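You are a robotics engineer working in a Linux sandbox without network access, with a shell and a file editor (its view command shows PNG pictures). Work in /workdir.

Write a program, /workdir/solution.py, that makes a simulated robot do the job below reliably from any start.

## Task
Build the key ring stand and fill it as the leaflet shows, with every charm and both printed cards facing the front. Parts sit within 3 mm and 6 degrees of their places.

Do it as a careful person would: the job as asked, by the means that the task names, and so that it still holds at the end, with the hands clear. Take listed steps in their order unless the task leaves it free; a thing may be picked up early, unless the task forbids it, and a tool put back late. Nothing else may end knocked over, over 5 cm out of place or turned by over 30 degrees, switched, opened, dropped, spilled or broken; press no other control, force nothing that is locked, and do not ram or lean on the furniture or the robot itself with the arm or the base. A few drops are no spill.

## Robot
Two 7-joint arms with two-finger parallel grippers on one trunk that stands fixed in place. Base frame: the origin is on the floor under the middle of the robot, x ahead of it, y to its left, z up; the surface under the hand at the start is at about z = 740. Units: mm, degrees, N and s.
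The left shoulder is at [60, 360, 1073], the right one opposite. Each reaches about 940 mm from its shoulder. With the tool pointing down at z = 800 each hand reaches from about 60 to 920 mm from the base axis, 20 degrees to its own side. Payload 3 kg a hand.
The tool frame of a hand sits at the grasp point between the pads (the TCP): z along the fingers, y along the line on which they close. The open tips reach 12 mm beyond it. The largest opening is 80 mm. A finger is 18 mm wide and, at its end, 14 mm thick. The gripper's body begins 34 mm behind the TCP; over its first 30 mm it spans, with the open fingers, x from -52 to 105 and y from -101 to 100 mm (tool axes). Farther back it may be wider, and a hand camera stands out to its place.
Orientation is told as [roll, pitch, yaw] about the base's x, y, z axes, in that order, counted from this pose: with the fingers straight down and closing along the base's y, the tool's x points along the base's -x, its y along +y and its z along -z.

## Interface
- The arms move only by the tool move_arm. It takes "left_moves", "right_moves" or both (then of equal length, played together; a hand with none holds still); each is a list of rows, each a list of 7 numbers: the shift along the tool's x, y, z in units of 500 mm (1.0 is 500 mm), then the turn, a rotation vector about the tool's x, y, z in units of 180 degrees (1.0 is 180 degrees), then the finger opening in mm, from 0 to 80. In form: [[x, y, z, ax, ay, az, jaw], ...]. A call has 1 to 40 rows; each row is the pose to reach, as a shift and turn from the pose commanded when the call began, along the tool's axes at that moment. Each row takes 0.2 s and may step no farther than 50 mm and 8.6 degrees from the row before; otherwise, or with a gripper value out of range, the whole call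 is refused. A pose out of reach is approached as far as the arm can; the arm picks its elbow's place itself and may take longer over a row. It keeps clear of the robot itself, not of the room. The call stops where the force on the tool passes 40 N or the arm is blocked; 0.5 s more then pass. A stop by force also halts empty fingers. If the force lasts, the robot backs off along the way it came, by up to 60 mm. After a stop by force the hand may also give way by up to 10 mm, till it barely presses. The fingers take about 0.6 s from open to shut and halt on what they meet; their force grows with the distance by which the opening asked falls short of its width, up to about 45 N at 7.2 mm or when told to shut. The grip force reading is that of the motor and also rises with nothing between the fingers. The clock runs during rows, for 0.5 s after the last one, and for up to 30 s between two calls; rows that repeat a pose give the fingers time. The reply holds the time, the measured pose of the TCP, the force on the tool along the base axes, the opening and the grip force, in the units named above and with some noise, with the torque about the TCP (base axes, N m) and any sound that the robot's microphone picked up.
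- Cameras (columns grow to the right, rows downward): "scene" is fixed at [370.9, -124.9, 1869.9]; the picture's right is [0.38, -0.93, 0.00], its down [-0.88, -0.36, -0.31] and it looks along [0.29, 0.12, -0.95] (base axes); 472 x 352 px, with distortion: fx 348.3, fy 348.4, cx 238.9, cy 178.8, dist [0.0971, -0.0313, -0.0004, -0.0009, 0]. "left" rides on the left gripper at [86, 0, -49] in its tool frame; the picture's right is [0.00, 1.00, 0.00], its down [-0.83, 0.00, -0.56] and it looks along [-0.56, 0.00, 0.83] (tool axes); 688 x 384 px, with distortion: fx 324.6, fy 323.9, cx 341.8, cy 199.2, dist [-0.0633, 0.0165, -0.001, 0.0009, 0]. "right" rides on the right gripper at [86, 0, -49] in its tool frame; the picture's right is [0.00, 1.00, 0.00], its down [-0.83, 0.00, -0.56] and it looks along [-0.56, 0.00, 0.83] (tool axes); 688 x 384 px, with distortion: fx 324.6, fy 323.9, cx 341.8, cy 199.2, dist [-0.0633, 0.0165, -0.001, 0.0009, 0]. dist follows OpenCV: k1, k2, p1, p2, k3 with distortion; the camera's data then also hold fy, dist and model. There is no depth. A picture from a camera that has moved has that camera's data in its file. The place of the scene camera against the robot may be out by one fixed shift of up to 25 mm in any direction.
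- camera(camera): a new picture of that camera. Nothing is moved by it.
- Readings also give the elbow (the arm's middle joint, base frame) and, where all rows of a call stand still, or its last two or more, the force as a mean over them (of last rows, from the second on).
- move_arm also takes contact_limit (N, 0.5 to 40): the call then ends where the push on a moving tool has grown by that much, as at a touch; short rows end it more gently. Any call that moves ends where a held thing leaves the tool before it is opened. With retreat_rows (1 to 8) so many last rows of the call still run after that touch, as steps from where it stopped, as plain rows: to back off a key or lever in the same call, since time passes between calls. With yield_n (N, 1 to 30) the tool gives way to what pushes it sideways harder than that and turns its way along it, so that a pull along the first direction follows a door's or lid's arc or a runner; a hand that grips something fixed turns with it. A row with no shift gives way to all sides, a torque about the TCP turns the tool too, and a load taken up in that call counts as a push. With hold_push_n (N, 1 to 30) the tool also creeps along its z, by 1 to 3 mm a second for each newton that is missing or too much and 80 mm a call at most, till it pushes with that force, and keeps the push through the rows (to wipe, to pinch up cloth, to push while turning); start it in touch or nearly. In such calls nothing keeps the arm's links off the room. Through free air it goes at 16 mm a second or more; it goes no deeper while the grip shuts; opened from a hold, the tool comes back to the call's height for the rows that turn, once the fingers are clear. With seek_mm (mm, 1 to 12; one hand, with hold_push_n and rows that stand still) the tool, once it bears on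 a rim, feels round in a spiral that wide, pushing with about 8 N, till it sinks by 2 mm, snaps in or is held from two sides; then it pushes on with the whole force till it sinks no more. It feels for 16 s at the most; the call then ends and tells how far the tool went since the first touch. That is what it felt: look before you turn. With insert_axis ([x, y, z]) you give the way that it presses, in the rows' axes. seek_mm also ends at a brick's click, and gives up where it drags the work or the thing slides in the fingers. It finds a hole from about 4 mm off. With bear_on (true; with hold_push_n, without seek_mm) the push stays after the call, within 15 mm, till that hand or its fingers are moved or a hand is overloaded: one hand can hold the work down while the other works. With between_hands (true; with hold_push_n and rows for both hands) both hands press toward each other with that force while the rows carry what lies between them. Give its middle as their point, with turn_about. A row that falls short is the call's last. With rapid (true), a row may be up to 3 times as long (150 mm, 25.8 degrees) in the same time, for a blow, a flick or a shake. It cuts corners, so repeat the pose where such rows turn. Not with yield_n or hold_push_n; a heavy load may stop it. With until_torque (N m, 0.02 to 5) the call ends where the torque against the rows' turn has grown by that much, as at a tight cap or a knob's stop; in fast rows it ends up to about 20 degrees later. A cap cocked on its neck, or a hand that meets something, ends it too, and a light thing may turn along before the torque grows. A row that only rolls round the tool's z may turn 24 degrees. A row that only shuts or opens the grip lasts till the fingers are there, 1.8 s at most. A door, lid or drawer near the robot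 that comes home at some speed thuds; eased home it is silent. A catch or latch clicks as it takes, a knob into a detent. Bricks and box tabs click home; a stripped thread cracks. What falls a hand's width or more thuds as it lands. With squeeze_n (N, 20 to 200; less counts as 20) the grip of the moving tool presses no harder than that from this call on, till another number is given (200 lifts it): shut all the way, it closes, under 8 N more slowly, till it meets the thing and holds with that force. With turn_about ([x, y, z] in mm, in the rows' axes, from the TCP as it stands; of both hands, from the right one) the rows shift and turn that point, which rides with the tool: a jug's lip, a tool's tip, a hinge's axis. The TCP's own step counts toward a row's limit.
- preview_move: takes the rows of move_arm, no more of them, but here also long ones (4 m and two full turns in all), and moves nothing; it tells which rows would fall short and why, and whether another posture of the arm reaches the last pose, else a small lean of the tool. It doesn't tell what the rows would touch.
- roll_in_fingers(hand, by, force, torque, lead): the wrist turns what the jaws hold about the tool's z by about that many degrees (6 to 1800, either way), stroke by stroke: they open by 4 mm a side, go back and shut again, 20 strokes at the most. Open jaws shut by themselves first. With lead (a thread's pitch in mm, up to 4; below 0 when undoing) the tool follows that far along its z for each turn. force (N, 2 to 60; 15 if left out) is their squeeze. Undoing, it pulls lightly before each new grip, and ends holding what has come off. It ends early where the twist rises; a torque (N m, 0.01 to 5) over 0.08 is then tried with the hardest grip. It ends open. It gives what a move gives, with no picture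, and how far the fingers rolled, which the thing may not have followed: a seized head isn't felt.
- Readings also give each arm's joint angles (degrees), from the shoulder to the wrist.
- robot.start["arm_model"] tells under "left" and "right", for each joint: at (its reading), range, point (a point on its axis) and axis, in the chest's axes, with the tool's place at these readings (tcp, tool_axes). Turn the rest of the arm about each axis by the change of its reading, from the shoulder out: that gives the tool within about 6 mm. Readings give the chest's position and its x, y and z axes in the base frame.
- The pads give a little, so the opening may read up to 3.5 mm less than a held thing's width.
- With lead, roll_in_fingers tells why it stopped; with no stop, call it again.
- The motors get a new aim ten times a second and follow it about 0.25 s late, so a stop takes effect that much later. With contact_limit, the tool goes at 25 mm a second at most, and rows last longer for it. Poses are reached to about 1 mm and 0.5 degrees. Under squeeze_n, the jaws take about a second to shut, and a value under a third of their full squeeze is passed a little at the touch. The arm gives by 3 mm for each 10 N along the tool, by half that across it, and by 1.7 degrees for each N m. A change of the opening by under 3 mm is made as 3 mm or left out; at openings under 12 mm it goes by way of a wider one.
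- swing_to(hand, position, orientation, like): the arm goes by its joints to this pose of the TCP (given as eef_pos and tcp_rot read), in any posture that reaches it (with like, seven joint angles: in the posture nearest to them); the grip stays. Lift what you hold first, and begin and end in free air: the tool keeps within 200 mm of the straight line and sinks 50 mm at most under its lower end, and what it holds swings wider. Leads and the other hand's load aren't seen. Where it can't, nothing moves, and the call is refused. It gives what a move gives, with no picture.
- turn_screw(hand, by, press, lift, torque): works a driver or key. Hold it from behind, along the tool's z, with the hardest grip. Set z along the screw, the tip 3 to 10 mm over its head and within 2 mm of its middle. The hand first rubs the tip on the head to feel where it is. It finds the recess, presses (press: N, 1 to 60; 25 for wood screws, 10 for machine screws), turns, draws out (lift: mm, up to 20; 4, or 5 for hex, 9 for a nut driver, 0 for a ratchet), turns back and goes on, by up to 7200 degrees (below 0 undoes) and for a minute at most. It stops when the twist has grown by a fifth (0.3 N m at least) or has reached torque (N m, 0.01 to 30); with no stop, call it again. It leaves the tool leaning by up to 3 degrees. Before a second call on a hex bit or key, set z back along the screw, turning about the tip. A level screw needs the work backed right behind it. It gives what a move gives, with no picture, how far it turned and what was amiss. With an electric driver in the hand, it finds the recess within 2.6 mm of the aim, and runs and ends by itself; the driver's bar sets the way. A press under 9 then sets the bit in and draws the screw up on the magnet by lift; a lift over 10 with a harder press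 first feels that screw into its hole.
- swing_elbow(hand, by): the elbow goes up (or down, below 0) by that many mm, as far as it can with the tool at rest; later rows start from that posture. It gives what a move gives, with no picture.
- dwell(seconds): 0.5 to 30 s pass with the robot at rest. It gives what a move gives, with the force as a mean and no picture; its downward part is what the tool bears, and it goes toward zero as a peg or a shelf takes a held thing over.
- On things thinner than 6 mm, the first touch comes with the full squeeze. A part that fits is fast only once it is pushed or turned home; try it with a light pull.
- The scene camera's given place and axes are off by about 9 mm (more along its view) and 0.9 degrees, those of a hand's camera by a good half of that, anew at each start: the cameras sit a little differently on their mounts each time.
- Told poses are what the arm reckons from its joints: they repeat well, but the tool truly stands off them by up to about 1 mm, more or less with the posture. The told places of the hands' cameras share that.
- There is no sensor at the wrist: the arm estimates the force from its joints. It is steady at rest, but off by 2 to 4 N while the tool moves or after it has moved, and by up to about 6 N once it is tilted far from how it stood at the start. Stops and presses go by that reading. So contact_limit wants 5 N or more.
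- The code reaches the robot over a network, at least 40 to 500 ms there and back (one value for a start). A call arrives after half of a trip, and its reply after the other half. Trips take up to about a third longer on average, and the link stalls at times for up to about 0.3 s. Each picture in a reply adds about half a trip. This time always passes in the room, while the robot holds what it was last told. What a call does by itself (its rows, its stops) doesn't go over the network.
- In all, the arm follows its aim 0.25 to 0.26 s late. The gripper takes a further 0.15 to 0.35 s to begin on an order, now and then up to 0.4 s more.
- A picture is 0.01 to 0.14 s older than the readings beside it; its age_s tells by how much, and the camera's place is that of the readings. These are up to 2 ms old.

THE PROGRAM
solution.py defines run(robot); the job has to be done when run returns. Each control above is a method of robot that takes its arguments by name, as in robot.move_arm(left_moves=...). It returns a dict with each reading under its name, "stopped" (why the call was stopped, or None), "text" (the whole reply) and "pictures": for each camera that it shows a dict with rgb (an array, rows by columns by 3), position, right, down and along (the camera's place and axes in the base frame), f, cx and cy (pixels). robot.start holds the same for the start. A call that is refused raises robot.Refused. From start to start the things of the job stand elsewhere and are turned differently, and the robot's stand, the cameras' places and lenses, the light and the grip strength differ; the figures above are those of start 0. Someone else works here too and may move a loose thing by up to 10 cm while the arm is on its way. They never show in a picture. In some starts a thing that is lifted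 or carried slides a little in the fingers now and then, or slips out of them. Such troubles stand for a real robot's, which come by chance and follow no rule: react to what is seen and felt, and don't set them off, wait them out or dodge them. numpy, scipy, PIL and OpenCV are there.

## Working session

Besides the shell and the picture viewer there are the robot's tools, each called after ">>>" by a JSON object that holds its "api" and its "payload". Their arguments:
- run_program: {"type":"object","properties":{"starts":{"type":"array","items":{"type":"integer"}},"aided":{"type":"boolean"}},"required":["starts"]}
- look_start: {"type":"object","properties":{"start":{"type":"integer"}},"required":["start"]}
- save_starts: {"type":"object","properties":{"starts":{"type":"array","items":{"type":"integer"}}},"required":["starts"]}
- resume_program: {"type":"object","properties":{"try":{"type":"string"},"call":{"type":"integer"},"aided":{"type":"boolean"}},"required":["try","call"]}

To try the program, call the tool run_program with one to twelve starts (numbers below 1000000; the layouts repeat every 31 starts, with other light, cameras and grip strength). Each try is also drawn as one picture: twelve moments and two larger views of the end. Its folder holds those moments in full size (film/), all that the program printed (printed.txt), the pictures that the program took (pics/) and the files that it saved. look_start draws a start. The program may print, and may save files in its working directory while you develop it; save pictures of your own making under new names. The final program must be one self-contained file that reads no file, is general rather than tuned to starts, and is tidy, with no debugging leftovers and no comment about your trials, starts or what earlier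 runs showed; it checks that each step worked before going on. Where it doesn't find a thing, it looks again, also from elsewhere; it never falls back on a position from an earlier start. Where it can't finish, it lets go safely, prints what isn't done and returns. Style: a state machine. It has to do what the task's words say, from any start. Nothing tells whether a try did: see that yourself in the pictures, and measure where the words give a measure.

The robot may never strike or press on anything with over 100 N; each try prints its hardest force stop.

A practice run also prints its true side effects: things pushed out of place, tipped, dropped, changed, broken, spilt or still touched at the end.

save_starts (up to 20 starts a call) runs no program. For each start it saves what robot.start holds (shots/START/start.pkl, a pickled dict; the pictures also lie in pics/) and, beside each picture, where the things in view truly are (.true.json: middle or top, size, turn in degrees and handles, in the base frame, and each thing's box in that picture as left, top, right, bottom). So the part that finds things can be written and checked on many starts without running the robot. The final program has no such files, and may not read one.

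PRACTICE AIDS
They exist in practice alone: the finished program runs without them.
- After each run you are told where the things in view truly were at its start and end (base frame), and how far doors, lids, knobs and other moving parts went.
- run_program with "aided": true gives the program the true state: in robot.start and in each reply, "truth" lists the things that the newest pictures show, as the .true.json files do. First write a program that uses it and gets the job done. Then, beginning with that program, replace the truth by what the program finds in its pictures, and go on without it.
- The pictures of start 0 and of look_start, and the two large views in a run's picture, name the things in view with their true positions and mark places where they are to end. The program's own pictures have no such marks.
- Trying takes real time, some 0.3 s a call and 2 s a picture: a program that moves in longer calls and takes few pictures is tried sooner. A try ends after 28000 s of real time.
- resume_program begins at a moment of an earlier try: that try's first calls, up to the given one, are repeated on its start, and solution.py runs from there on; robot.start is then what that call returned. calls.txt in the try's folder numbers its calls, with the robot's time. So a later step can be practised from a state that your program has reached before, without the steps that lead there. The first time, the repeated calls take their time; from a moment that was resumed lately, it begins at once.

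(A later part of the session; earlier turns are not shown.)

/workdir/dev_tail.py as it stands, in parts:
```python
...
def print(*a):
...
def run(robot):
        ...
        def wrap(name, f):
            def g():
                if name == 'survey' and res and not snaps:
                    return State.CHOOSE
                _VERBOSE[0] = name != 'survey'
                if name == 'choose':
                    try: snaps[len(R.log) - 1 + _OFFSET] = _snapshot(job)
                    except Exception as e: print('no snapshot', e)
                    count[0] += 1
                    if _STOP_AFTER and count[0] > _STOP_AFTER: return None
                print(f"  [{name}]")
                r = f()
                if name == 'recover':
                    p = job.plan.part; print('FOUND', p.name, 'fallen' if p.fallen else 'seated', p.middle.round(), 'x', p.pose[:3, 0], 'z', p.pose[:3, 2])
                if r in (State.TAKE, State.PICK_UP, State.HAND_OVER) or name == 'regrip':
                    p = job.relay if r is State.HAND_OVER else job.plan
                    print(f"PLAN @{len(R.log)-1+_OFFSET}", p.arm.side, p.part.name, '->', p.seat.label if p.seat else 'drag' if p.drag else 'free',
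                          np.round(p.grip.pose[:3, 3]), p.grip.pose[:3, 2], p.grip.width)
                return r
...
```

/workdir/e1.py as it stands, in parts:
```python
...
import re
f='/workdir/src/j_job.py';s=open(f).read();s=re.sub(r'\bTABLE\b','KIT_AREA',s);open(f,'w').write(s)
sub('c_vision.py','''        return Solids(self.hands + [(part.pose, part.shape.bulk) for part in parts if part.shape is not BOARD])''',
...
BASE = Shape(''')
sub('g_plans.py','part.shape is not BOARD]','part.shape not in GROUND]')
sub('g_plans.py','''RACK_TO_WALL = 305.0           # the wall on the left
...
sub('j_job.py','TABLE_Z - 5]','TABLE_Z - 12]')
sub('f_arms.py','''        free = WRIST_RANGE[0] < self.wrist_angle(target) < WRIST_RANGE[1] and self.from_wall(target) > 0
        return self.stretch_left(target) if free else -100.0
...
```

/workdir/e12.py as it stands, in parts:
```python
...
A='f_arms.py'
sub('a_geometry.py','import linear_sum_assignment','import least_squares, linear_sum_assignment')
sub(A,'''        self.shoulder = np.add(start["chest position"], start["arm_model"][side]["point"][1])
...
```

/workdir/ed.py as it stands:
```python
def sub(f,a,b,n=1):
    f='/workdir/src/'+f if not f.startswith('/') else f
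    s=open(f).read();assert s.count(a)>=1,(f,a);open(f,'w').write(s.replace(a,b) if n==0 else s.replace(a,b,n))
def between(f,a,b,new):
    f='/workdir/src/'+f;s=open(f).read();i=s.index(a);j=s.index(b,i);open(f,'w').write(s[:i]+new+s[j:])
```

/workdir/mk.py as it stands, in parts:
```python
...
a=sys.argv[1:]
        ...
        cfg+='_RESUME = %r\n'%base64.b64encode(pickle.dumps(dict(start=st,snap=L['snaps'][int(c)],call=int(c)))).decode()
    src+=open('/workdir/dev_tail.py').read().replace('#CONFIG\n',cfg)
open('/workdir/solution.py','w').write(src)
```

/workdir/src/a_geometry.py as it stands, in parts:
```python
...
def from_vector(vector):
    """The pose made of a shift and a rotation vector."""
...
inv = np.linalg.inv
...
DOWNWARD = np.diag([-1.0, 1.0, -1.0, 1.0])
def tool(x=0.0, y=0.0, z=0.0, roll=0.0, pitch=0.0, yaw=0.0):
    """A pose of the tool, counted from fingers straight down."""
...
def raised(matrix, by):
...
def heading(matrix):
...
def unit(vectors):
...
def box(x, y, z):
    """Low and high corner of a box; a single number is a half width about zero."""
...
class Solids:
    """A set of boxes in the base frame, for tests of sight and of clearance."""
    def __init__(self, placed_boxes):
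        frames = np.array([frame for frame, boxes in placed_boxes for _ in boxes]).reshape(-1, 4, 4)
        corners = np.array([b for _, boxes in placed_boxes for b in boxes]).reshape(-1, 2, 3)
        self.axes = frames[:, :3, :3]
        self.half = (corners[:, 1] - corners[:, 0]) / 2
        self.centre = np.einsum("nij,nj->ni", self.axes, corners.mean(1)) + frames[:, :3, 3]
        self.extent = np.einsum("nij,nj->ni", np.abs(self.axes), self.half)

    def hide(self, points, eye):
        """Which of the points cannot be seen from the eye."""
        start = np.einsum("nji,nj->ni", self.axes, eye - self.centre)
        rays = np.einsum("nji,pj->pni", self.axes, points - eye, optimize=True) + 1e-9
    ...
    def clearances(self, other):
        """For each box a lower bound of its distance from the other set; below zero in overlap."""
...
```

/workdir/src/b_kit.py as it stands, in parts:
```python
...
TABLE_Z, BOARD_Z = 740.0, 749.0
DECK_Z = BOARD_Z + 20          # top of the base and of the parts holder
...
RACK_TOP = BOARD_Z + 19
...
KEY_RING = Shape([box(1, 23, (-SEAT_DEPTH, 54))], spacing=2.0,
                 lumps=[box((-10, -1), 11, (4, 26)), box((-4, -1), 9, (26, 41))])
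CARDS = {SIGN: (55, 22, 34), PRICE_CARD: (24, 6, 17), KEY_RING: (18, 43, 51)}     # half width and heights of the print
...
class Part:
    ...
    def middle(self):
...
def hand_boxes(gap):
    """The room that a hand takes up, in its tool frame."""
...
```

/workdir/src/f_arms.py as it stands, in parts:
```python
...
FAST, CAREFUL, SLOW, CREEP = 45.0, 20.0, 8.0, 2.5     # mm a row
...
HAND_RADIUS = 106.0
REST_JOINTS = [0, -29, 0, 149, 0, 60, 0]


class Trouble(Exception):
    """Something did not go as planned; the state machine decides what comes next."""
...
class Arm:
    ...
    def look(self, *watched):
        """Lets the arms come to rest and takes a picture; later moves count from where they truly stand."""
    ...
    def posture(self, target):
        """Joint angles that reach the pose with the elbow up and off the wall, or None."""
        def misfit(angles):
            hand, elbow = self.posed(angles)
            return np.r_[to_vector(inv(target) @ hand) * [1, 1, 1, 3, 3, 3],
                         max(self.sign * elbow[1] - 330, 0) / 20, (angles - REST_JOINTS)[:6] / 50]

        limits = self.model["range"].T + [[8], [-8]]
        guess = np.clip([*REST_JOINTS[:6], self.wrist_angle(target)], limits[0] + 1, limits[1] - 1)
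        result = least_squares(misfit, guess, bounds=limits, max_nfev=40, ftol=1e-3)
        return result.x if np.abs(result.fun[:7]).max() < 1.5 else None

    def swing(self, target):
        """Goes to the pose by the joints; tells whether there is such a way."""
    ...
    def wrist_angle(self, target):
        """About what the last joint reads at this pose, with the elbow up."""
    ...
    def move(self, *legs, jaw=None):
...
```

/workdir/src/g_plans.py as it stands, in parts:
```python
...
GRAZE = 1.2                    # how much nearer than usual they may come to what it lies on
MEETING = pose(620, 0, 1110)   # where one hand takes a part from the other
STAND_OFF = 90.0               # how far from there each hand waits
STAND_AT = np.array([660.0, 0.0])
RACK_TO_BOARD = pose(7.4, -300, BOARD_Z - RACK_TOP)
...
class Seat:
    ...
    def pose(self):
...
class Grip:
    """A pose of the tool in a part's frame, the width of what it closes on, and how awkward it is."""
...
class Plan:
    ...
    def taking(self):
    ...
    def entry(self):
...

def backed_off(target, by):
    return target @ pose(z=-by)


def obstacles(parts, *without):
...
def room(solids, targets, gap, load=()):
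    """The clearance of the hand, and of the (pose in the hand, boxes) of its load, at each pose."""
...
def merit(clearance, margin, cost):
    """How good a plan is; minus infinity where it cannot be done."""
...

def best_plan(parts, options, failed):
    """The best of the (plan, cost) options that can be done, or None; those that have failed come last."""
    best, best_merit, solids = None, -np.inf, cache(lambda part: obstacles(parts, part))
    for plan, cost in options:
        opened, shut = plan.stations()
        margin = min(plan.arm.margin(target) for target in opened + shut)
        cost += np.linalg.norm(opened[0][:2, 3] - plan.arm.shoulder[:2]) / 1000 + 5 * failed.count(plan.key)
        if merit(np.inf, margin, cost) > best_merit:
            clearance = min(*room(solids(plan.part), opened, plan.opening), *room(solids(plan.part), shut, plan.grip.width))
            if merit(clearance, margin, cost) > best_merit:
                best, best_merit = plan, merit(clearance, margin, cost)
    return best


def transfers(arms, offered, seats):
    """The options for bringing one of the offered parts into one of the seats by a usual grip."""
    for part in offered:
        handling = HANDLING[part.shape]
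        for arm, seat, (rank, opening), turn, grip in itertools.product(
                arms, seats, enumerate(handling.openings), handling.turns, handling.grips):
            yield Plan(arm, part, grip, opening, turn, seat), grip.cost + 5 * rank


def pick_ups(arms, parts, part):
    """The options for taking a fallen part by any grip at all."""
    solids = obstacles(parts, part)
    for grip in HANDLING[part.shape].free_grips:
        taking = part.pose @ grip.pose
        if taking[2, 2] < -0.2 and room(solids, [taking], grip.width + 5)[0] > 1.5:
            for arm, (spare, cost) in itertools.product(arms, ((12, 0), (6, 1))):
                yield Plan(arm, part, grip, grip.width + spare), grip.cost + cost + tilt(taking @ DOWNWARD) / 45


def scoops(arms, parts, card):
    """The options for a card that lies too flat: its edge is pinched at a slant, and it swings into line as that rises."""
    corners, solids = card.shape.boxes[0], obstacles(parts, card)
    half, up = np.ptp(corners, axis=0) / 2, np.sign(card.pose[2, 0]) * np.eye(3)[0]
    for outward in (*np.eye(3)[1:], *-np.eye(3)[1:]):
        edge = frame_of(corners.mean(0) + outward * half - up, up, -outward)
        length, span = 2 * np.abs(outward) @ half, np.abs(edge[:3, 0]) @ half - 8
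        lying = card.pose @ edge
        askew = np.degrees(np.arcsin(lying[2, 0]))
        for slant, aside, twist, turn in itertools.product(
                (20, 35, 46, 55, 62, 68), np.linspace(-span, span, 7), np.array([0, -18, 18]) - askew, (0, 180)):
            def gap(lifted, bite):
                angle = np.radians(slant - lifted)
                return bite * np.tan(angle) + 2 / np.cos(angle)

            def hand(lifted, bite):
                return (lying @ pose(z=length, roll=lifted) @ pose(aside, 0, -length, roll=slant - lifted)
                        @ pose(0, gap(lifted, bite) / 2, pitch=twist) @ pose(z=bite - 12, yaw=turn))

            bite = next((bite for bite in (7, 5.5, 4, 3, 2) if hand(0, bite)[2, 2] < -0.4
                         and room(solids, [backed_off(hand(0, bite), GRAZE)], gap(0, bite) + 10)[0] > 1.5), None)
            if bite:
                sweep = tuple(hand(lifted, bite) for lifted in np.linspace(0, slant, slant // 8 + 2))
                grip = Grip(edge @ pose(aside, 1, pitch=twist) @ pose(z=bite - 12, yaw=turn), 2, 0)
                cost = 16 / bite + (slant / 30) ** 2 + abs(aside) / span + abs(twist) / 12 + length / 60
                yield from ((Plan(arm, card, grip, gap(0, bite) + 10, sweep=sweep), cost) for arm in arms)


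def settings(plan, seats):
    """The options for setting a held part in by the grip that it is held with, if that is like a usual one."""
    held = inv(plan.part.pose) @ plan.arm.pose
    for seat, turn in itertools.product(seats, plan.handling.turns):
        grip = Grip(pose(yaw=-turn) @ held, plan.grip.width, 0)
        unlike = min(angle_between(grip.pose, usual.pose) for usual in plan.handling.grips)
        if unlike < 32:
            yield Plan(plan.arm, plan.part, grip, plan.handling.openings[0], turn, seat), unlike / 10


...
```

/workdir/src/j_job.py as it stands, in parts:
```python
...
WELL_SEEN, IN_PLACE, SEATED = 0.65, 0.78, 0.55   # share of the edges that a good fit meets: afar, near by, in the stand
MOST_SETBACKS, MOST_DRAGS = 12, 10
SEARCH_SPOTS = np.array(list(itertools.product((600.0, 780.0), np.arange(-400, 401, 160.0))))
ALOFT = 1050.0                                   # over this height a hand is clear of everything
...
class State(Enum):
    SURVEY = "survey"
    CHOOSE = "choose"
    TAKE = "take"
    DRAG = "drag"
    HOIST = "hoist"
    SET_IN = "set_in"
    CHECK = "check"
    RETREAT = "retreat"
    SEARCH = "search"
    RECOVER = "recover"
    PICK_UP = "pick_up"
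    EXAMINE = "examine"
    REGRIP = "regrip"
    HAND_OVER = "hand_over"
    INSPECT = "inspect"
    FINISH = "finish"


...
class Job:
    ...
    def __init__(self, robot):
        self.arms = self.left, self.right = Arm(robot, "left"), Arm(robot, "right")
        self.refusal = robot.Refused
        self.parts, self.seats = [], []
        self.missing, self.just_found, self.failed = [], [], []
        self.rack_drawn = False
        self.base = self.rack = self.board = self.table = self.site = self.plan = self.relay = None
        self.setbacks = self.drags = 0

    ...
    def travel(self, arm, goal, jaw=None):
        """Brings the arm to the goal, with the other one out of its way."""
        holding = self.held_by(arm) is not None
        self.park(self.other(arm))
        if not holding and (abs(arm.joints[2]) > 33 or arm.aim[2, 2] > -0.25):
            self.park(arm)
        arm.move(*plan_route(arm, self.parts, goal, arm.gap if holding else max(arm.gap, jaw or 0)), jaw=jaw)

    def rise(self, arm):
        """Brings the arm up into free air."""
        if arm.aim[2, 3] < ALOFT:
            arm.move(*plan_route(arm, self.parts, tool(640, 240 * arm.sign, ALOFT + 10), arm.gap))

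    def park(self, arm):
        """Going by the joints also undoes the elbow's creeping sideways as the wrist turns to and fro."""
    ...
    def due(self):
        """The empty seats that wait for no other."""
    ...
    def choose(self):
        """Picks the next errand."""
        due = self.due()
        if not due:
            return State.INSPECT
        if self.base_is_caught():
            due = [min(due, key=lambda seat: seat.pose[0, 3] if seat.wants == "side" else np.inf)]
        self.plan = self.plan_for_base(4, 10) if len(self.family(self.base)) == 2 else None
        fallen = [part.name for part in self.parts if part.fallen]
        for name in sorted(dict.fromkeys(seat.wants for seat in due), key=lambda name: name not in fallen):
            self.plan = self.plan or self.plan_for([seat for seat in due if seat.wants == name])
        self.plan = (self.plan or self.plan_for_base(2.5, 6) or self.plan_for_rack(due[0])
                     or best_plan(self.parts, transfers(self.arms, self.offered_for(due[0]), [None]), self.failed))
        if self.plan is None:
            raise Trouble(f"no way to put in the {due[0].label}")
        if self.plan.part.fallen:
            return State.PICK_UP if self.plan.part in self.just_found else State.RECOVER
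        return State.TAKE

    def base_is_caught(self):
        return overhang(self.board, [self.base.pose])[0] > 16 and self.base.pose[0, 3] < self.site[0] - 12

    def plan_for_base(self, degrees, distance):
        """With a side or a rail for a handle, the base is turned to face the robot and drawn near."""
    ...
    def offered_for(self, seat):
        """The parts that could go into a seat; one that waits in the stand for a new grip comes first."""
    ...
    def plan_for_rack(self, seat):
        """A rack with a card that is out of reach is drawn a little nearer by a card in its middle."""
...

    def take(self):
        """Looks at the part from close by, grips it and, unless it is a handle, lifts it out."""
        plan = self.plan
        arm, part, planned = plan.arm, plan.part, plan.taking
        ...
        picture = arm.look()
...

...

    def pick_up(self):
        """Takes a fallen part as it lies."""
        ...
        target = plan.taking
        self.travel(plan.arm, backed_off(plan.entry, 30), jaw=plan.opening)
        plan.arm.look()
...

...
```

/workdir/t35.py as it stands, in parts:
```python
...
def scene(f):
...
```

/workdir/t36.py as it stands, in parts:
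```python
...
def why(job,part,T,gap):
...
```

```bash
cd /workdir && cat > e2.py <<'E'
from ed import *
sub('a_geometry.py','''        self.extent = np.einsum("nij,nj->ni", np.abs(self.axes), self.half)
''','''        self.extent = np.einsum("nij,nj->ni", np.abs(self.axes), self.half)

    def bounds(self):
        return (self.centre - self.extent).min(0), (self.centre + self.extent).max(0)
''')
sub('g_plans.py','''MEETING = pose''','''STEEPEST = 44                  # slant at which a card can still be pinched
KEPT, JUT = 9.0, 24.0          # how far the middle of a pushed card stays on the table, and how far the card juts out
LONGEST_PUSH = 130.0
FLOORS = (TABLE_Z, BOARD_Z, RACK_TOP - 13, RACK_TOP, DECK_Z)
MEETING = pose''')
sub('g_plans.py','''def backed_off(''','''class Push(Plan):
    """An errand without a grip: the finger tips slide a card along, by the poses of the sweep."""

    def stations(self):
        return [raised(self.sweep[0], by) for by in (15, 30)], [raised(place, 2.5) for place in self.sweep]


def lies_low(target):
    """Whether the tool is so nearly level that the arm has to swing into another posture."""
    return target[2, 2] > -0.3 or (target[2, 2] > -0.7 and target[0, 2] > 0.3)


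def backed_off(''')
between('g_plans.py','def best_plan','def transfers','''def best_plan(parts, options, failed):
    """The best of the (plan, cost) options that can be done, or None; those that have failed come last."""
    best, best_merit, solids = None, -np.inf, cache(lambda part: obstacles(parts, part))
    for plan, cost in options:
        opened, shut = plan.stations()
        margin = min(plan.arm.margin(target) for target in opened + shut)
        cost += np.linalg.norm(opened[0][:2, 3] - plan.arm.shoulder[:2]) / 1000 + 5 * failed.count(plan.key)
        if merit(np.inf, margin, cost) > best_merit:
            clearance = min(*room(solids(plan.part), opened, plan.opening), *room(solids(plan.part), shut, plan.grip.width))
            if merit(clearance, margin, cost) > best_merit and (not lies_low(opened[0]) or all(
                    plan.arm.posture(raised(opened[0], by)) is not None for by in (0, SWING_CLEAR))):
                best, best_merit = plan, merit(clearance, margin, cost)
    return best


''')
sub('g_plans.py','''STAND_AT =''','''SWING_CLEAR = 200.0            # height over a low grip at which the arm takes up its posture
STAND_AT =''')
sub('g_plans.py','if taking[2, 2] < -0.2 and room','if taking[2, 2] < 0.3 and room')
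sub('g_plans.py','(20, 35, 46, 55, 62, 68)','(20, 30, 38, STEEPEST)')
sub('g_plans.py','''def settings(''','''def slides(card, solids, edge):
    """Direction, length and cost of the ways by which a card gets to the table's front edge, or to a free lane there."""
    (front, right, low), (back, left, high) = Solids([(raised(card.pose, 1.5), card.shape.bulk)]).bounds()
    to_go, lane = min(card.middle[0] - KEPT, front + JUT) - edge, box((edge, back), (right - 6, left + 6), (low, high))
    for angle in (0, -20, 20, -45, 45, -70, 70, -90, 90) if to_go > 0 else ():
        way = -pose(yaw=angle)[:3, 0]
        lengths = np.arange(0, min(to_go / max(-way[0], 0.01), 600), 2.0)
        shifts, rests = [pose(*(length * way)) for length in lengths], to_go + lengths * way[0]
        slid = Solids([(raised(shift @ card.pose, 1.5), card.shape.bulk) for shift in shifts])
        free = np.logical_and.accumulate(slid.clearances(solids).reshape(len(shifts), -1).min(1) > -2.2)
        leads_on = (rests < 3) | (Solids([(shift, [lane]) for shift in shifts]).clearances(solids) > 0)
        costs = np.where(free & leads_on, rests / 40 + lengths / 200 + (rests >= 3), np.inf)
        if costs.argmin() > 1:
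            yield angle, min(lengths[costs.argmin()], LONGEST_PUSH), costs.min()


def pushes(arms, parts, card, edge):
    """The options for pushing a card, in line with its middle, with the finger tips on what it lies on."""
    itself, behind = Solids([(card.pose, card.shape.bulk)]), np.arange(100, 0, -1.5)
    floors = [floor for floor in FLOORS if -3 < floor - itself.bounds()[0][2] and floor < itself.bounds()[1][2]]
    for (angle, length, cost), floor, (yaw, gap), (roll, pitch) in itertools.product(
            slides(card, obstacles(parts, card), edge), floors, ((0, 16), (180, 16), (0, 0), (180, 0), (90, 0), (-90, 0)),
            ((0, 0), (0, -10), (10, -10), (-10, -10), (0, -20), (0, -30))):
        way, hand = -pose(yaw=angle)[:3, 0], pose(roll=roll, pitch=pitch) @ tool(yaw=angle + yaw)
        tips = pose(*(card.middle[:2] - 12 * hand[:2, 2]), floor - Solids([(hand, hand_boxes(gap))]).bounds()[0][2])
        touching = room(itself, [pose(*(-by * way)) @ raised(tips, 1.2) @ hand for by in behind], gap) < 0
        if touching.any():
            sweep = [pose(*((by - behind[touching.argmax()]) * way)) @ tips @ hand for by in np.linspace(-6, length, 10)]
            cost += (floor - floors[0]) / 3 + (gap == 0) + abs(yaw) % 180 / 90 + np.hypot(roll * 3, pitch) / 15
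            yield from ((Push(arm, card, Grip(np.eye(4), gap, 0), gap, sweep=sweep), cost) for arm in arms)


def settings(''')
E
python e2.py && cat > t41.py <<'E'
# simulated sequence of pushes for a scene (the card keeps its tilt until it is clear, then lies flat)
from t35 import *
def show(p): return p and (p.arm.side,p.opening,p.entry[:3,3].round(),'z',p.entry[:3,2],'x',p.entry[:3,0])
def drop(job,card):
    solids=obstacles(job.parts,card);b=lambda T:Solids([(T,card.shape.bulk)])
    up=np.sign(card.pose[2,0])*card.pose[:3,0];h=np.cross(up,[0,0,1]);R=from_vector(np.r_[0,0,0,unit(h)*np.degrees(np.arcsin(min(1,np.linalg.norm(h))))])
    m=pose(*card.middle);flat=m@R@inv(m)@card.pose
    for fl in FLOORS:
        T=raised(flat,fl-b(flat).bounds()[0][2])
        if b(raised(T,1.5)).clearances(solids).min()>0:
            if b(T).bounds()[0][2]<b(card.pose).bounds()[0][2]+1: card.local=T
            return
if __name__=='__main__':
  for f in sys.argv[1:]:
    job,card=scene(f)
    if card.shape not in CARDS: continue
    print(f[5:-4],card.name)
    for k in range(8):
        t=time.time()
        a=best_plan(job.parts,pick_ups(job.arms,job.parts,card),[]) or best_plan(job.parts,scoops(job.arms,job.parts,card),[])
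        print('  at',card.middle.round(),card.pose[:3,0],'%.0fs'%(time.time()-t),end=' ')
        if a: print('SCOOP' if a.sweep else 'GRIP',show(a),a.arm.posture(a.entry));break
        t=time.time();p=best_plan(job.parts,pushes(job.arms,job.parts,card,job.table.pose[0,3]),[])
        print('push',show(p),p and (p.sweep[-1]-p.sweep[0])[:2,3].round(),'%.0fs'%(time.time()-t))
        if not p: print('     ways',[(a,l,round(c,1)) for a,l,c in slides(card,obstacles(job.parts,card),job.table.pose[0,3])]);break
        d=(p.sweep[-1]-p.sweep[0])[:3,3];card.local=pose(*(d-6*unit(d)))@card.local;drop(job,card)
E
export OMP_NUM_THREADS=1; (python t41.py v/sc_024* v/sc_028* > o1.txt 2>&1 & python t41.py v/sc_025* v/sc_026* > o2.txt 2>&1; wait); cat o1.txt o2.txt | sed 's/array//g; s/np.float64//g' | cut -c1-230
```

```text
024_start74_0 price card
  at [870. 131. 842.] [0.79 0.15 0.6 ] 1s GRIP ('left', (14.0), ([859., 134., 857.]), 'z', ([ 0.62, -0.16, -0.77]), 'x', ([-0.02,  0.98, -0.22])) [ 15.83  55.6   -0.52  81.18  -4.22   3.58 -64.66]
024_start74_1 red
  at [588. 319. 796.] [-1.  -0.  -0.1] 0s GRIP ('left', (14.0), ([585., 327., 829.]), 'z', ([ 0.1 ,  0.02, -0.99]), 'x', ([ 0.  , -1.  , -0.02])) [ 12.12  19.97  -7.6  135.9    3.61  18.73  91.79]
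024_start74_2 red
  at [659. -59. 860.] [ 0.99 -0.    0.13] 1s push None None 0s
     ways []
024_start74_3 white
  at [662. 253. 792.] [ 1.   -0.    0.08] 0s GRIP ('left', (14.0), ([660., 253., 825.]), 'z', ([ 0.08,  0.  , -1.  ]), 'x', ([0., 1., 0.])) [  6.15  30.27   3.95 117.29  -6.01  28.25 -75.45]
024_start74_4 blue
  at [659.  22. 864.] [ 1.   -0.01  0.08] 0s GRIP ('left', (14.0), ([656.,  34., 895.]), 'z', ([ 0.08, -0.36, -0.93]), 'x', ([ 0.04,  0.93, -0.36])) [ 11.55  31.23  16.48 107.7   17.4   30.16 -80.62]
024_start74_5 blue
  at [693. 154. 766.] [0.39 0.06 0.92] 1s push None None 0s
     ways []
024_start74_6 yellow
  at [672.  34. 869.] [0.87 0.15 0.48] 1s GRIP ('left', (14.0), ([655.,  40., 898.]), 'z', ([ 0.5 , -0.16, -0.85]), 'x', ([-0.05,  0.98, -0.21])) [ 34.63  28.36  -9.13 118.93 -24.74   2.18 -31.42]
028_start109_185 sign
  at [783. 323. 764.] [-0.33 -0.    0.94] 1s push None None 1s
     ways [(-90, 130.0, (8.4))]
028_start110_254 red
  at [617. 210. 785.] [0.9  0.02 0.44] 0s GRIP ('left', (14.0), ([602., 218., 816.]), 'z', ([ 0.44,  0.01, -0.9 ]), 'x', ([-0.02,  1.  , -0.  ])) [ 13.2   27.7   -6.53 126.55 -86.94   0.91   5.8 ]
026_start74_207 white
  at [635. 126. 776.] [ 0.6 -0.  -0.8] 1s push None None 0s
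     ways []
026_start74_227 white
  at [614. 185. 767.] [0.27 0.02 0.96] 2s SCOOP ('left', (15.663178936172027), ([578., 175., 784.]), 'z', ([ 0.59, -0.07, -0.8 ]), 'x', ([ 0.1 ,  1.  , -0.01])) [   1.78   31.65   13.93  123.77 -138.33   15.23   51.88]
026_start74_239 white
  at [635. 127. 777.] [ 0.61  0.02 -0.8 ] 1s push None None 0s
     ways []
026_start74_308 red
  at [587. 311. 797.] [ 1.   -0.    0.08] 0s GRIP ('left', (14.0), ([584., 314., 832.]), 'z', ([ 0.08, -0.1 , -0.99]), 'x', ([ 0.01,  1.  , -0.1 ])) [  10.93   19.7    -5.16  134.91   19.25   21.18 -102.07]
026_start74_355 yellow
  at [587. 256. 796.] [-1.    0.01 -0.08] 0s GRIP ('left', (14.0), ([585., 263., 829.]), 'z', ([ 0.08,  0.02, -1.  ]), 'x', ([-0.  , -1.  , -0.02])) [  8.23  20.86   1.99 133.22  -7.41  22.   106.61]
```

```bash
cd /workdir && cat > t42.py <<'E'
from t41 import *
from t36 import why
job,card=scene(sys.argv[1]);solids=obstacles(job.parts,card)
print('bounds',Solids([(card.pose,card.shape.bulk)]).bounds(),'rack',job.rack.pose[:3,3])
print('start clearance',[(p.name,round(float(c),1)) for p in job.parts if p is not card for c in [Solids([(raised(card.pose,1.5),card.shape.bulk)]).clearances(Solids([(p.pose,p.shape.bulk)])).min()] if c<3])
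R=[]
for p,c in pushes([job.left],job.parts,card,job.table.pose[0,3]):
    o,s=p.stations();r=room(solids,o+s,p.opening);m=min(p.arm.margin(t) for t in o+s);T=(o+s)[r.argmin()]
    R.append((min(r.min(),m/2),round(c,1),p.opening,p.entry[:3,3].round(),p.entry[:3,2],p.entry[:3,0],round(m),r.argmin(),why(job,card,T,p.opening)))
for r in sorted(R,key=lambda r:-r[0])[:14]: print(*r[1:])
E
python t42.py v/sc_028_start109_185.pkl; python t42.py v/sc_024_start74_5.pkl;  python t42.py v/sc_026_start74_207.pkl
```

```text
bounds (array([756.34, 258.01, 754.14]), array([809.84, 388.41, 774.37])) rack [702.28 269.99 768.49]
start clearance [('card rack', -0.3)]
10.4 0 [783. 238. 767.] [ 0.  0. -1.] [-1.  0.  0.] 67 11 (1.3, 'f', 'card rack')
11.1 0 [781. 238. 768.] [ 0.17  0.   -0.98] [-0.98  0.   -0.17] 100 11 (1.0, 'brk', 'yellow')
12.6 0 [781. 238. 771.] [ 0.17  0.17 -0.97] [-0.98  0.   -0.17] 93 11 (0.7, 'brk', 'yellow')
12.6 0 [781. 240. 771.] [ 0.17 -0.17 -0.97] [-0.98  0.   -0.17] 104 10 (0.7, 'brk', 'yellow')
11.8 0 [779. 238. 769.] [ 0.34  0.   -0.94] [0.94 0.   0.34] 127 2 (-2.7, 'bump', 'blue')
10.4 0 [783. 238. 767.] [ 0.  0. -1.] [1. 0. 0.] 67 11 (-6.3, 'bump', 'yellow')
13.1 16 [783. 244. 781.] [ 0.  0. -1.] [-0.  1.  0.] 70 11 (-7.2, 'body', 'yellow')
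13.1 16 [783. 244. 781.] [ 0.  0. -1.] [-0. -1.  0.] 70 11 (-7.2, 'body', 'yellow')
11.1 0 [781. 238. 768.] [ 0.17  0.   -0.98] [0.98 0.   0.17] 100 2 (-8.2, 'bump', 'blue')
12.8 16 [783. 244. 780.] [ 0.  0. -1.] [-0.  1.  0.] 69 11 (-8.2, 'body', 'yellow')
12.8 16 [783. 244. 780.] [ 0.  0. -1.] [-0. -1.  0.] 69 11 (-8.2, 'body', 'yellow')
13.8 0 [783. 244. 780.] [ 0.  0. -1.] [-0.  1.  0.] 69 11 (-8.2, 'body', 'yellow')
13.8 0 [783. 244. 780.] [ 0.  0. -1.] [-0. -1.  0.] 69 11 (-8.2, 'body', 'yellow')
12.6 0 [781. 240. 771.] [ 0.17 -0.17 -0.97] [0.98 0.   0.17] 104 4 (-8.7, 'bump', 'red')
bounds (array([669.35, 119.86, 752.17]), array([716.28, 187.64, 777.47])) rack [702.38 219.56 768.84]
start clearance [('card rack', -2.2)]
bounds (array([607.5 , 102.75, 755.3 ]), array([662.45, 150.2 , 796.9 ])) rack [702.09 219.33 768.65]
start clearance [('card rack', 1.9), ('red', -5.4)]
```

```bash
cd /workdir && cat > e3.py <<'E'
from ed import *
sub('g_plans.py','[raised(place, 2.5) for place in self.sweep]','[raised(place, 4) for place in self.sweep]')
sub('g_plans.py','''        free = np.logical_and.accumulate(slid.clearances(solids).reshape(len(shifts), -1).min(1) > -2.2)
''','''        clearances = slid.clearances(solids).reshape(len(shifts), -1).min(1)
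        free = np.logical_and.accumulate(clearances > min(clearances[0], 0) - 2)
''')
sub('/workdir/t41.py','''    print(f[5:-4],card.name)
''','''    print(f[5:-4],card.name)
    if os.environ.get('E'): job.parts=[p for p in job.parts if p is card or not(p.shape is KEY_RING and p.root is job.rack)]
''')
sub('/workdir/t41.py','from t35 import *','from t35 import *\nimport os')
E
python e3.py; export OMP_NUM_THREADS=1; (python t41.py v/sc_024_start74_5.pkl v/sc_028_start109_185.pkl > o1.txt 2>&1 & E=1 python t41.py v/sc_024_start74_5.pkl v/sc_026_start74_2[03]*.pkl > o2.txt 2>&1; wait); cat o1.txt o2.txt | sed 's/array//g; s/np.float64//g' | cut -c1-230
```

```text
024_start74_5 blue
  at [693. 154. 766.] [0.39 0.06 0.92] 1s push None None 1s
     ways [(-90, 130.0, (6.6))]
028_start109_185 sign
  at [783. 323. 764.] [-0.33 -0.    0.94] 1s push ('left', 0, ([783., 238., 767.]), 'z', ([ 0.,  0., -1.]), 'x', ([-1.,  0.,  0.])) [  0. 136.] 1s
  at [783. 453. 764.] [-0.33 -0.    0.94] 1s push ('left', 0, ([783., 368., 767.]), 'z', ([ 0.,  0., -1.]), 'x', ([-1.,  0.,  0.])) [ 0. 24.] 2s
  at [783. 471. 750.] [-0. -0.  1.] 2s push ('left', 0, ([827., 469., 765.]), 'z', ([ 0.17,  0.17, -0.97]), 'x', ([-0.03,  0.98,  0.17])) [-136.    0.] 1s
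  at [653. 471. 750.] [-0. -0.  1.] 2s push ('left', 0, ([697., 469., 765.]), 'z', ([ 0.17,  0.17, -0.97]), 'x', ([-0.03,  0.98,  0.17])) [-136.    0.] 1s
  at [523. 471. 750.] [-0. -0.  1.] 6s SCOOP ('left', (19.540148605682873), ([495., 471., 756.]), 'z', ([ 0.72,  0.01, -0.69]), 'x', ([ 0.01, -1.  ,  0.  ])) [ 31.12  33.24 -39.7  146.52 156.    44.28 -59.39]
024_start74_5 blue
  at [693. 154. 766.] [0.39 0.06 0.92] 1s push ('left', 16, ([691., 107., 785.]), 'z', ([ 0.17, -0.17, -0.97]), 'x', ([-0.03, -0.98,  0.17])) [  0. 136.] 1s
  at [693. 284. 766.] [0.39 0.06 0.92] 1s push ('left', 0, ([693., 235., 767.]), 'z', ([ 0.,  0., -1.]), 'x', ([-0., -1.,  0.])) [  0. 112.] 1s
  at [693. 390. 750.] [0. 0. 1.] 1s push ('left', 16, ([731., 390., 752.]), 'z', ([ 0.,  0., -1.]), 'x', ([-1.,  0.,  0.])) [-136.    0.] 2s
  at [563. 390. 750.] [0. 0. 1.] 1s push ('left', 16, ([601., 390., 752.]), 'z', ([ 0.,  0., -1.]), 'x', ([-1.,  0.,  0.])) [-54.   0.] 3s
  at [515. 390. 750.] [0. 0. 1.] 1s GRIP ('left', (14.0), ([487., 388., 750.]), 'z', ([ 1.  ,  0.05, -0.  ]), 'x', ([ 0.05, -1.  ,  0.  ])) [  49.15   58.95  -26.09  151.91 -144.72   99.61  -55.99]
026_start74_207 white
  at [635. 126. 776.] [ 0.6 -0.  -0.8] 0s GRIP ('left', (34.0), ([621., 126., 785.]), 'z', ([ 0.6, -0. , -0.8]), 'x', ([-0.8 , -0.02, -0.6 ])) None
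026_start74_239 white
  at [635. 127. 777.] [ 0.61  0.02 -0.8 ] 1s SCOOP ('left', (14.67614718481524), ([662., 127., 801.]), 'z', ([-0.54, -0.02, -0.84]), 'x', ([-0.03,  1.  ,  0.  ])) [ 11.65  58.41   9.65  66.68   2.87  86.13 -70.03]
```

```bash
cd /workdir && cat > e4.py <<'E'
from ed import *
sub('f_arms.py','''        limits = self.model["range"].T + [[8], [-8]]
        guess = np.clip([*REST_JOINTS[:6], self.wrist_angle(target)], limits[0] + 1, limits[1] - 1)
        result = least_squares(misfit, guess, bounds=limits, max_nfev=40, ftol=1e-3)
        return result.x if np.abs(result.fun[:7]).max() < 1.5 else None
''','''        limits = self.model["range"].T + np.outer([1, -1], JOINT_RESERVE)
        for start in ([*REST_JOINTS[:6], self.wrist_angle(target)], [0, 35, 0, 120, 0, -10, -self.sign * heading(target @ DOWNWARD)]):
            result = least_squares(misfit, np.clip(start, limits[0] + 1, limits[1] - 1), bounds=limits, max_nfev=40, ftol=1e-3)
            if np.abs(result.fun[:7]).max() < 1.5:
                return result.x
        return None
''')
sub('f_arms.py','''REST_JOINTS = [0, -29, 0, 149, 0, 60, 0]
''','''REST_JOINTS = [0, -29, 0, 149, 0, 60, 0]
JOINT_RESERVE = [8, 8, 8, 8, 25, 8, 8]
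''')
sub('g_plans.py','(not lies_low(opened[0]) or all(','(not plan.part.fallen or all(')
E
python e4.py; cat > t43.py <<'E'
from t35 import *
job,card=scene('v/sc_026_start74_207.pkl');a=job.left
for arm in job.arms:
 for lean in (20,30,37,45):
  row=[]
  for yaw in (0,60,120,-60,-120,180):
    T=pose(621,126*arm.sign,785,pitch=-lean)@tool(yaw=yaw);t=time.time();q=arm.posture(T);row.append('%s %4d %.1fs'%('None' if q is None else q[4:].round().astype(int),arm.wrist_angle(T),time.time()-t))
  print(lean,T[:3,2],' | '.join(row))
E
python t43.py
```

```text
20 [ 0.34  0.   -0.94] [-22   3  46]   35 0.2s | [-27   4 110]   95 0.0s | [ -23    3 -193] -204 0.2s | [-25   4 -12]  -24 0.2s | [-24   4 -72]  -84 0.1s | [ -24    4 -132] -144 0.2s
30 [ 0.5   0.   -0.87] [-96  10 110]   49 0.1s | [  3 -11  92]  109 0.1s | [ -96   11 -130] -190 0.1s | [-96  10  50]  -10 0.1s | [-95   9 -10]  -70 0.0s | [-97  12 -71] -130 0.1s
37 [ 0.6  0.  -0.8] [ 27 -21  12]   65 0.1s | [ 23 -21  76]  125 0.1s | [-117   20 -114] -174 0.1s | [-117   19   67]    5 0.1s | [-117   19    7]  -54 0.1s | [-117   20  -54] -114 0.1s
45 [ 0.71  0.   -0.71] None   90 0.2s | [-131   26 -157] -209 0.1s | [-131   27  -98] -149 0.1s | [-131   26   82]   30 0.1s | [-131   26   22]  -29 0.1s | [-131   26  -37]  -89 0.1s
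20 [ 0.34  0.   -0.94] [-26   4  49]   35 0.1s | [-25   4 -11]  -24 0.2s | [-23   3 -73]  -84 0.2s | [-27   4 110]   95 0.0s | [ -24    3 -193] -204 0.2s | [ -24    4 -132] -144 0.2s
30 [ 0.5   0.   -0.87] [-96  10 110]   49 0.1s | [-96  10  50]  -10 0.1s | [-95   9 -10]  -70 0.0s | [  3 -11  92]  109 0.1s | [ -96   11 -130] -190 0.1s | [-97  12 -71] -130 0.1s
37 [ 0.6  0.  -0.8] [ 27 -21  12]   65 0.1s | [-117   19   67]    5 0.1s | [-117   19    7]  -54 0.1s | [ 25 -21  74]  125 0.1s | [-117   19 -113] -174 0.1s | [-117   20  -53] -114 0.1s
45 [ 0.71  0.   -0.71] None   90 0.2s | [-131   26   82]   30 0.1s | [-131   26   22]  -29 0.1s | [-131   26 -157] -209 0.1s | [-131   27  -98] -149 0.1s | [-131   26  -37]  -89 0.1s
```

```bash
cd /workdir && cat > e5.py <<'E'
from ed import *
sub('j_job.py','''        if not holding and (abs(arm.joints[2]) > 33 or arm.aim[2, 2] > -0.25):
            self.park(arm)
''','''        if not holding and (abs(arm.joints[2]) > 33 or lies_low(arm.aim) or lies_low(goal)):
            self.park(arm)
            if lies_low(goal):
                arm.swing(raised(goal, SWING_CLEAR))
''')
sub('j_job.py','''        if arm.aim[2, 3] < ALOFT:
            arm.move(''','''        if arm.aim[2, 3] < ALOFT - 20 and lies_low(arm.aim):
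            arm.move((raised(arm.aim, min(SWING_CLEAR, ALOFT - arm.aim[2, 3])), CAREFUL))
            arm.swing(arm.rest)
        if arm.aim[2, 3] < ALOFT:
            arm.move(''')
sub('j_job.py','''    PICK_UP = "pick_up"
''','''    PUSH = "push"
    PICK_UP = "pick_up"
''')
sub('j_job.py','MOST_SETBACKS, MOST_DRAGS = 12, 10','MOST_SETBACKS, MOST_DRAGS, MOST_PUSHES = 12, 10, 20')
sub('j_job.py','self.setbacks = self.drags = 0','self.setbacks = self.drags = self.pushes = 0')
between('j_job.py','''        self.plan = (self.plan or self.plan_for_base(2.5, 6)''','''    def base_is_caught''','''        self.plan = (self.plan or self.plan_for_base(2.5, 6) or self.plan_for_rack(due[0])
                     or best_plan(self.parts, transfers(self.arms, self.offered_for(due[0]), [None]), self.failed)
                     or self.plan_for_pushing(due))
        if self.plan is None:
            raise Trouble(f"no way to put in the {due[0].label}")
        if not self.plan.part.fallen:
            return State.TAKE
        if self.plan.part not in self.just_found:
            return State.RECOVER
        return State.PUSH if isinstance(self.plan, Push) else State.PICK_UP

''')
sub('j_job.py','''    def take(self):''','''    def plan_for_pushing(self, seats):
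        """A card that no grip can take where it lies is brought to the table's edge."""
        cards = [part for seat in seats for part in self.offered_for(seat) if part.fallen and part.shape in CARDS]
        options = (pushes(self.arms, self.parts, card, self.table.pose[0, 3]) for card in cards)
        return best_plan(self.parts, itertools.chain(*options), self.failed) if self.pushes < MOST_PUSHES else None

    def take(self):''')
sub('j_job.py','''    def pick_up(self):''','''    def push(self):
        """Feels for the floor behind a card, and slides the card along with the finger tips."""
        plan, self.just_found = self.plan, []
        arm, start, end = plan.arm, plan.sweep[0], plan.sweep[-1]
        self.pushes += 1
        self.travel(arm, raised(start, 30), jaw=plan.opening)
        arm.look()
        arm.move((raised(start, 5), SLOW), (raised(start, -3.5), CREEP))
        felt = arm.pose[2, 3] - start[2, 3]
        height, back = felt - 0.3 if felt > -2.3 else 1.0, pose(*(6 * unit((start - end)[:3, 3])))
        arm.move((raised(start, height), CREEP), (raised(end, height), SLOW))
        plan.part.local = back @ end @ inv(start) @ plan.part.local
        arm.move((back @ raised(end, 4), SLOW), (back @ raised(end, 30), CAREFUL))
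        return State.RECOVER

    def pick_up(self):''')
sub('j_job.py','self.travel(plan.arm, backed_off(plan.entry, 30), jaw=plan.opening)','self.travel(plan.arm, backed_off(plan.entry, 45 if lies_low(target) else 30), jaw=plan.opening)')
sub('/workdir/dev_tail.py','State.TAKE, State.PICK_UP, State.HAND_OVER','State.TAKE, State.PICK_UP, State.HAND_OVER, State.PUSH')
sub('/workdir/dev_tail.py',"'drag' if p.drag else 'free',","'drag' if p.drag else 'push' if isinstance(p, Push) else 'scoop' if p.sweep else 'free', *([] if p.seat or p.drag or p.part.held else [p.entry[:3, 3].round(), p.entry[:3, 2]]),")
E
python e5.py; python mk.py stop 9 resume runs/028_start109 185 scene v/sc_028_start109_185.pkl
```

```text
snapshots at [25, 44, 55, 72, 91, 108, 127, 146, 164, 185]
```

>>> {"api": "resume_program", "payload": {"try": "028_start109", "call": 185}}

```text
start 109: the program ran to its end; ended at 978 s after 271 calls; force stops 0; side effects: none; picture: runs/036_start109/film.png
truly, at the start (base frame, mm): key ring stand base middle [735.0, -30.0, 759.0], turned -90.0 degrees; stepped side middle [795.0, -230.0, 802.0], turned -90.0 degrees; stepped side middle [795.0, -300.0, 802.0], turned -90.0 degrees; slotted rail middle [564.0, -216.0, 761.0], turned -97.0 degrees; slotted rail middle [633.0, -359.0, 761.0], turned 93.0 degrees; slotted rail middle [686.0, -325.0, 761.0], turned -90.0 degrees; carded pig key ring middle [659.0, 238.0, 791.0], turned -90.0 degrees; carded pig key ring middle [584.0, 302.0, 791.0], turned -90.0 degrees; carded pig key ring middle [734.0, 366.0, 791.0], turned -90.0 degrees; carded bear key ring middle [584.0, 174.0, 791.0], turned -90.0 degrees; carded bear key ring middle [734.0, 238.0, 791.0], turned -90.0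 degrees; carded bear key ring middle [659.0, 366.0, 791.0], turned -90.0 degrees; carded cat key ring middle [584.0, 366.0, 791.0], turned -90.0 degrees; carded cat key ring middle [659.0, 174.0, 791.0], turned -90.0 degrees; carded cat key ring middle [734.0, 302.0, 791.0], turned -90.0 degrees; carded frog key ring middle [659.0, 302.0, 791.0], turned -90.0 degrees
truly, at the end (base frame, mm): key ring stand base middle [709.0, -2.0, 759.0], turned -92.0 degrees; stepped side middle [707.0, -87.0, 802.0], turned -91.0 degrees; stepped side middle [711.0, 83.0, 802.0], turned -91.0 degrees; slotted rail middle [661.0, 0.0, 795.0], turned -91.0 degrees; slotted rail middle [709.0, -1.0, 823.0], turned -91.0 degrees; slotted rail middle [757.0, -2.0, 851.0], turned -91.0 degrees; carded pig key ring middle [659.0, 241.0, 791.0], turned -89.0 degrees; carded pig key ring middle [584.0, 304.0, 791.0], turned -89.0 degrees; carded pig key ring middle [733.0, 370.0, 791.0], turned -89.0 degrees; carded bear key ring middle [585.0, 176.0, 791.0], turned -89.0 degrees; carded bear key ring middle [734.0, 242.0, 791.0], turned -89.0 degrees; carded bear key ring middle [658.0, 369.0, 791.0], turned -89.0 degrees; carded cat key ring middle [583.0, 368.0, 791.0], turned -89.0 degrees; carded cat key ring middle [660.0, 177.0, 791.0], turned -89.0 degrees; carded cat key ring middle [734.0, 306.0, 791.0], turned -89.0 degrees; carded frog key ring middle [659.0, 305.0, 791.0], turned -89.0 degrees
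FOUND sign fallen [777. 452. 757.] x [-0.27  0.13  0.95] z [0.96 0.04 0.27]
FOUND sign fallen [778. 469. 746.] x [-0.    0.08  1.  ] z [-1.   -0.02  0.  ]
FOUND sign fallen [649. 475. 741.] x [-0.01 -0.01  1.  ] z [1.   0.   0.01]
push: out of reach
retreat: out of reach
FOUND sign fallen [649. 475. 741.] x [ 0.   -0.03  1.  ] z [-1. -0.  0.]
push: out of reach
retreat: out of reach
FOUND sign fallen [649. 475. 740.] x [ 0.   -0.03  1.  ] z [-1.   -0.01  0.  ]
choose: no way to put in the sign
not done: sign, price card, white key ring in row 1, red key ring in row 1, yellow key ring in row 1, blue key ring in row 1, red key ring in row 2, red key ring in row 3, white key ring in row 3, white key ring in row 2, blue key ring in row 2, blue key ring in row 3, yellow key ring in row 3, yellow key ring in row 2
END 977.9
```

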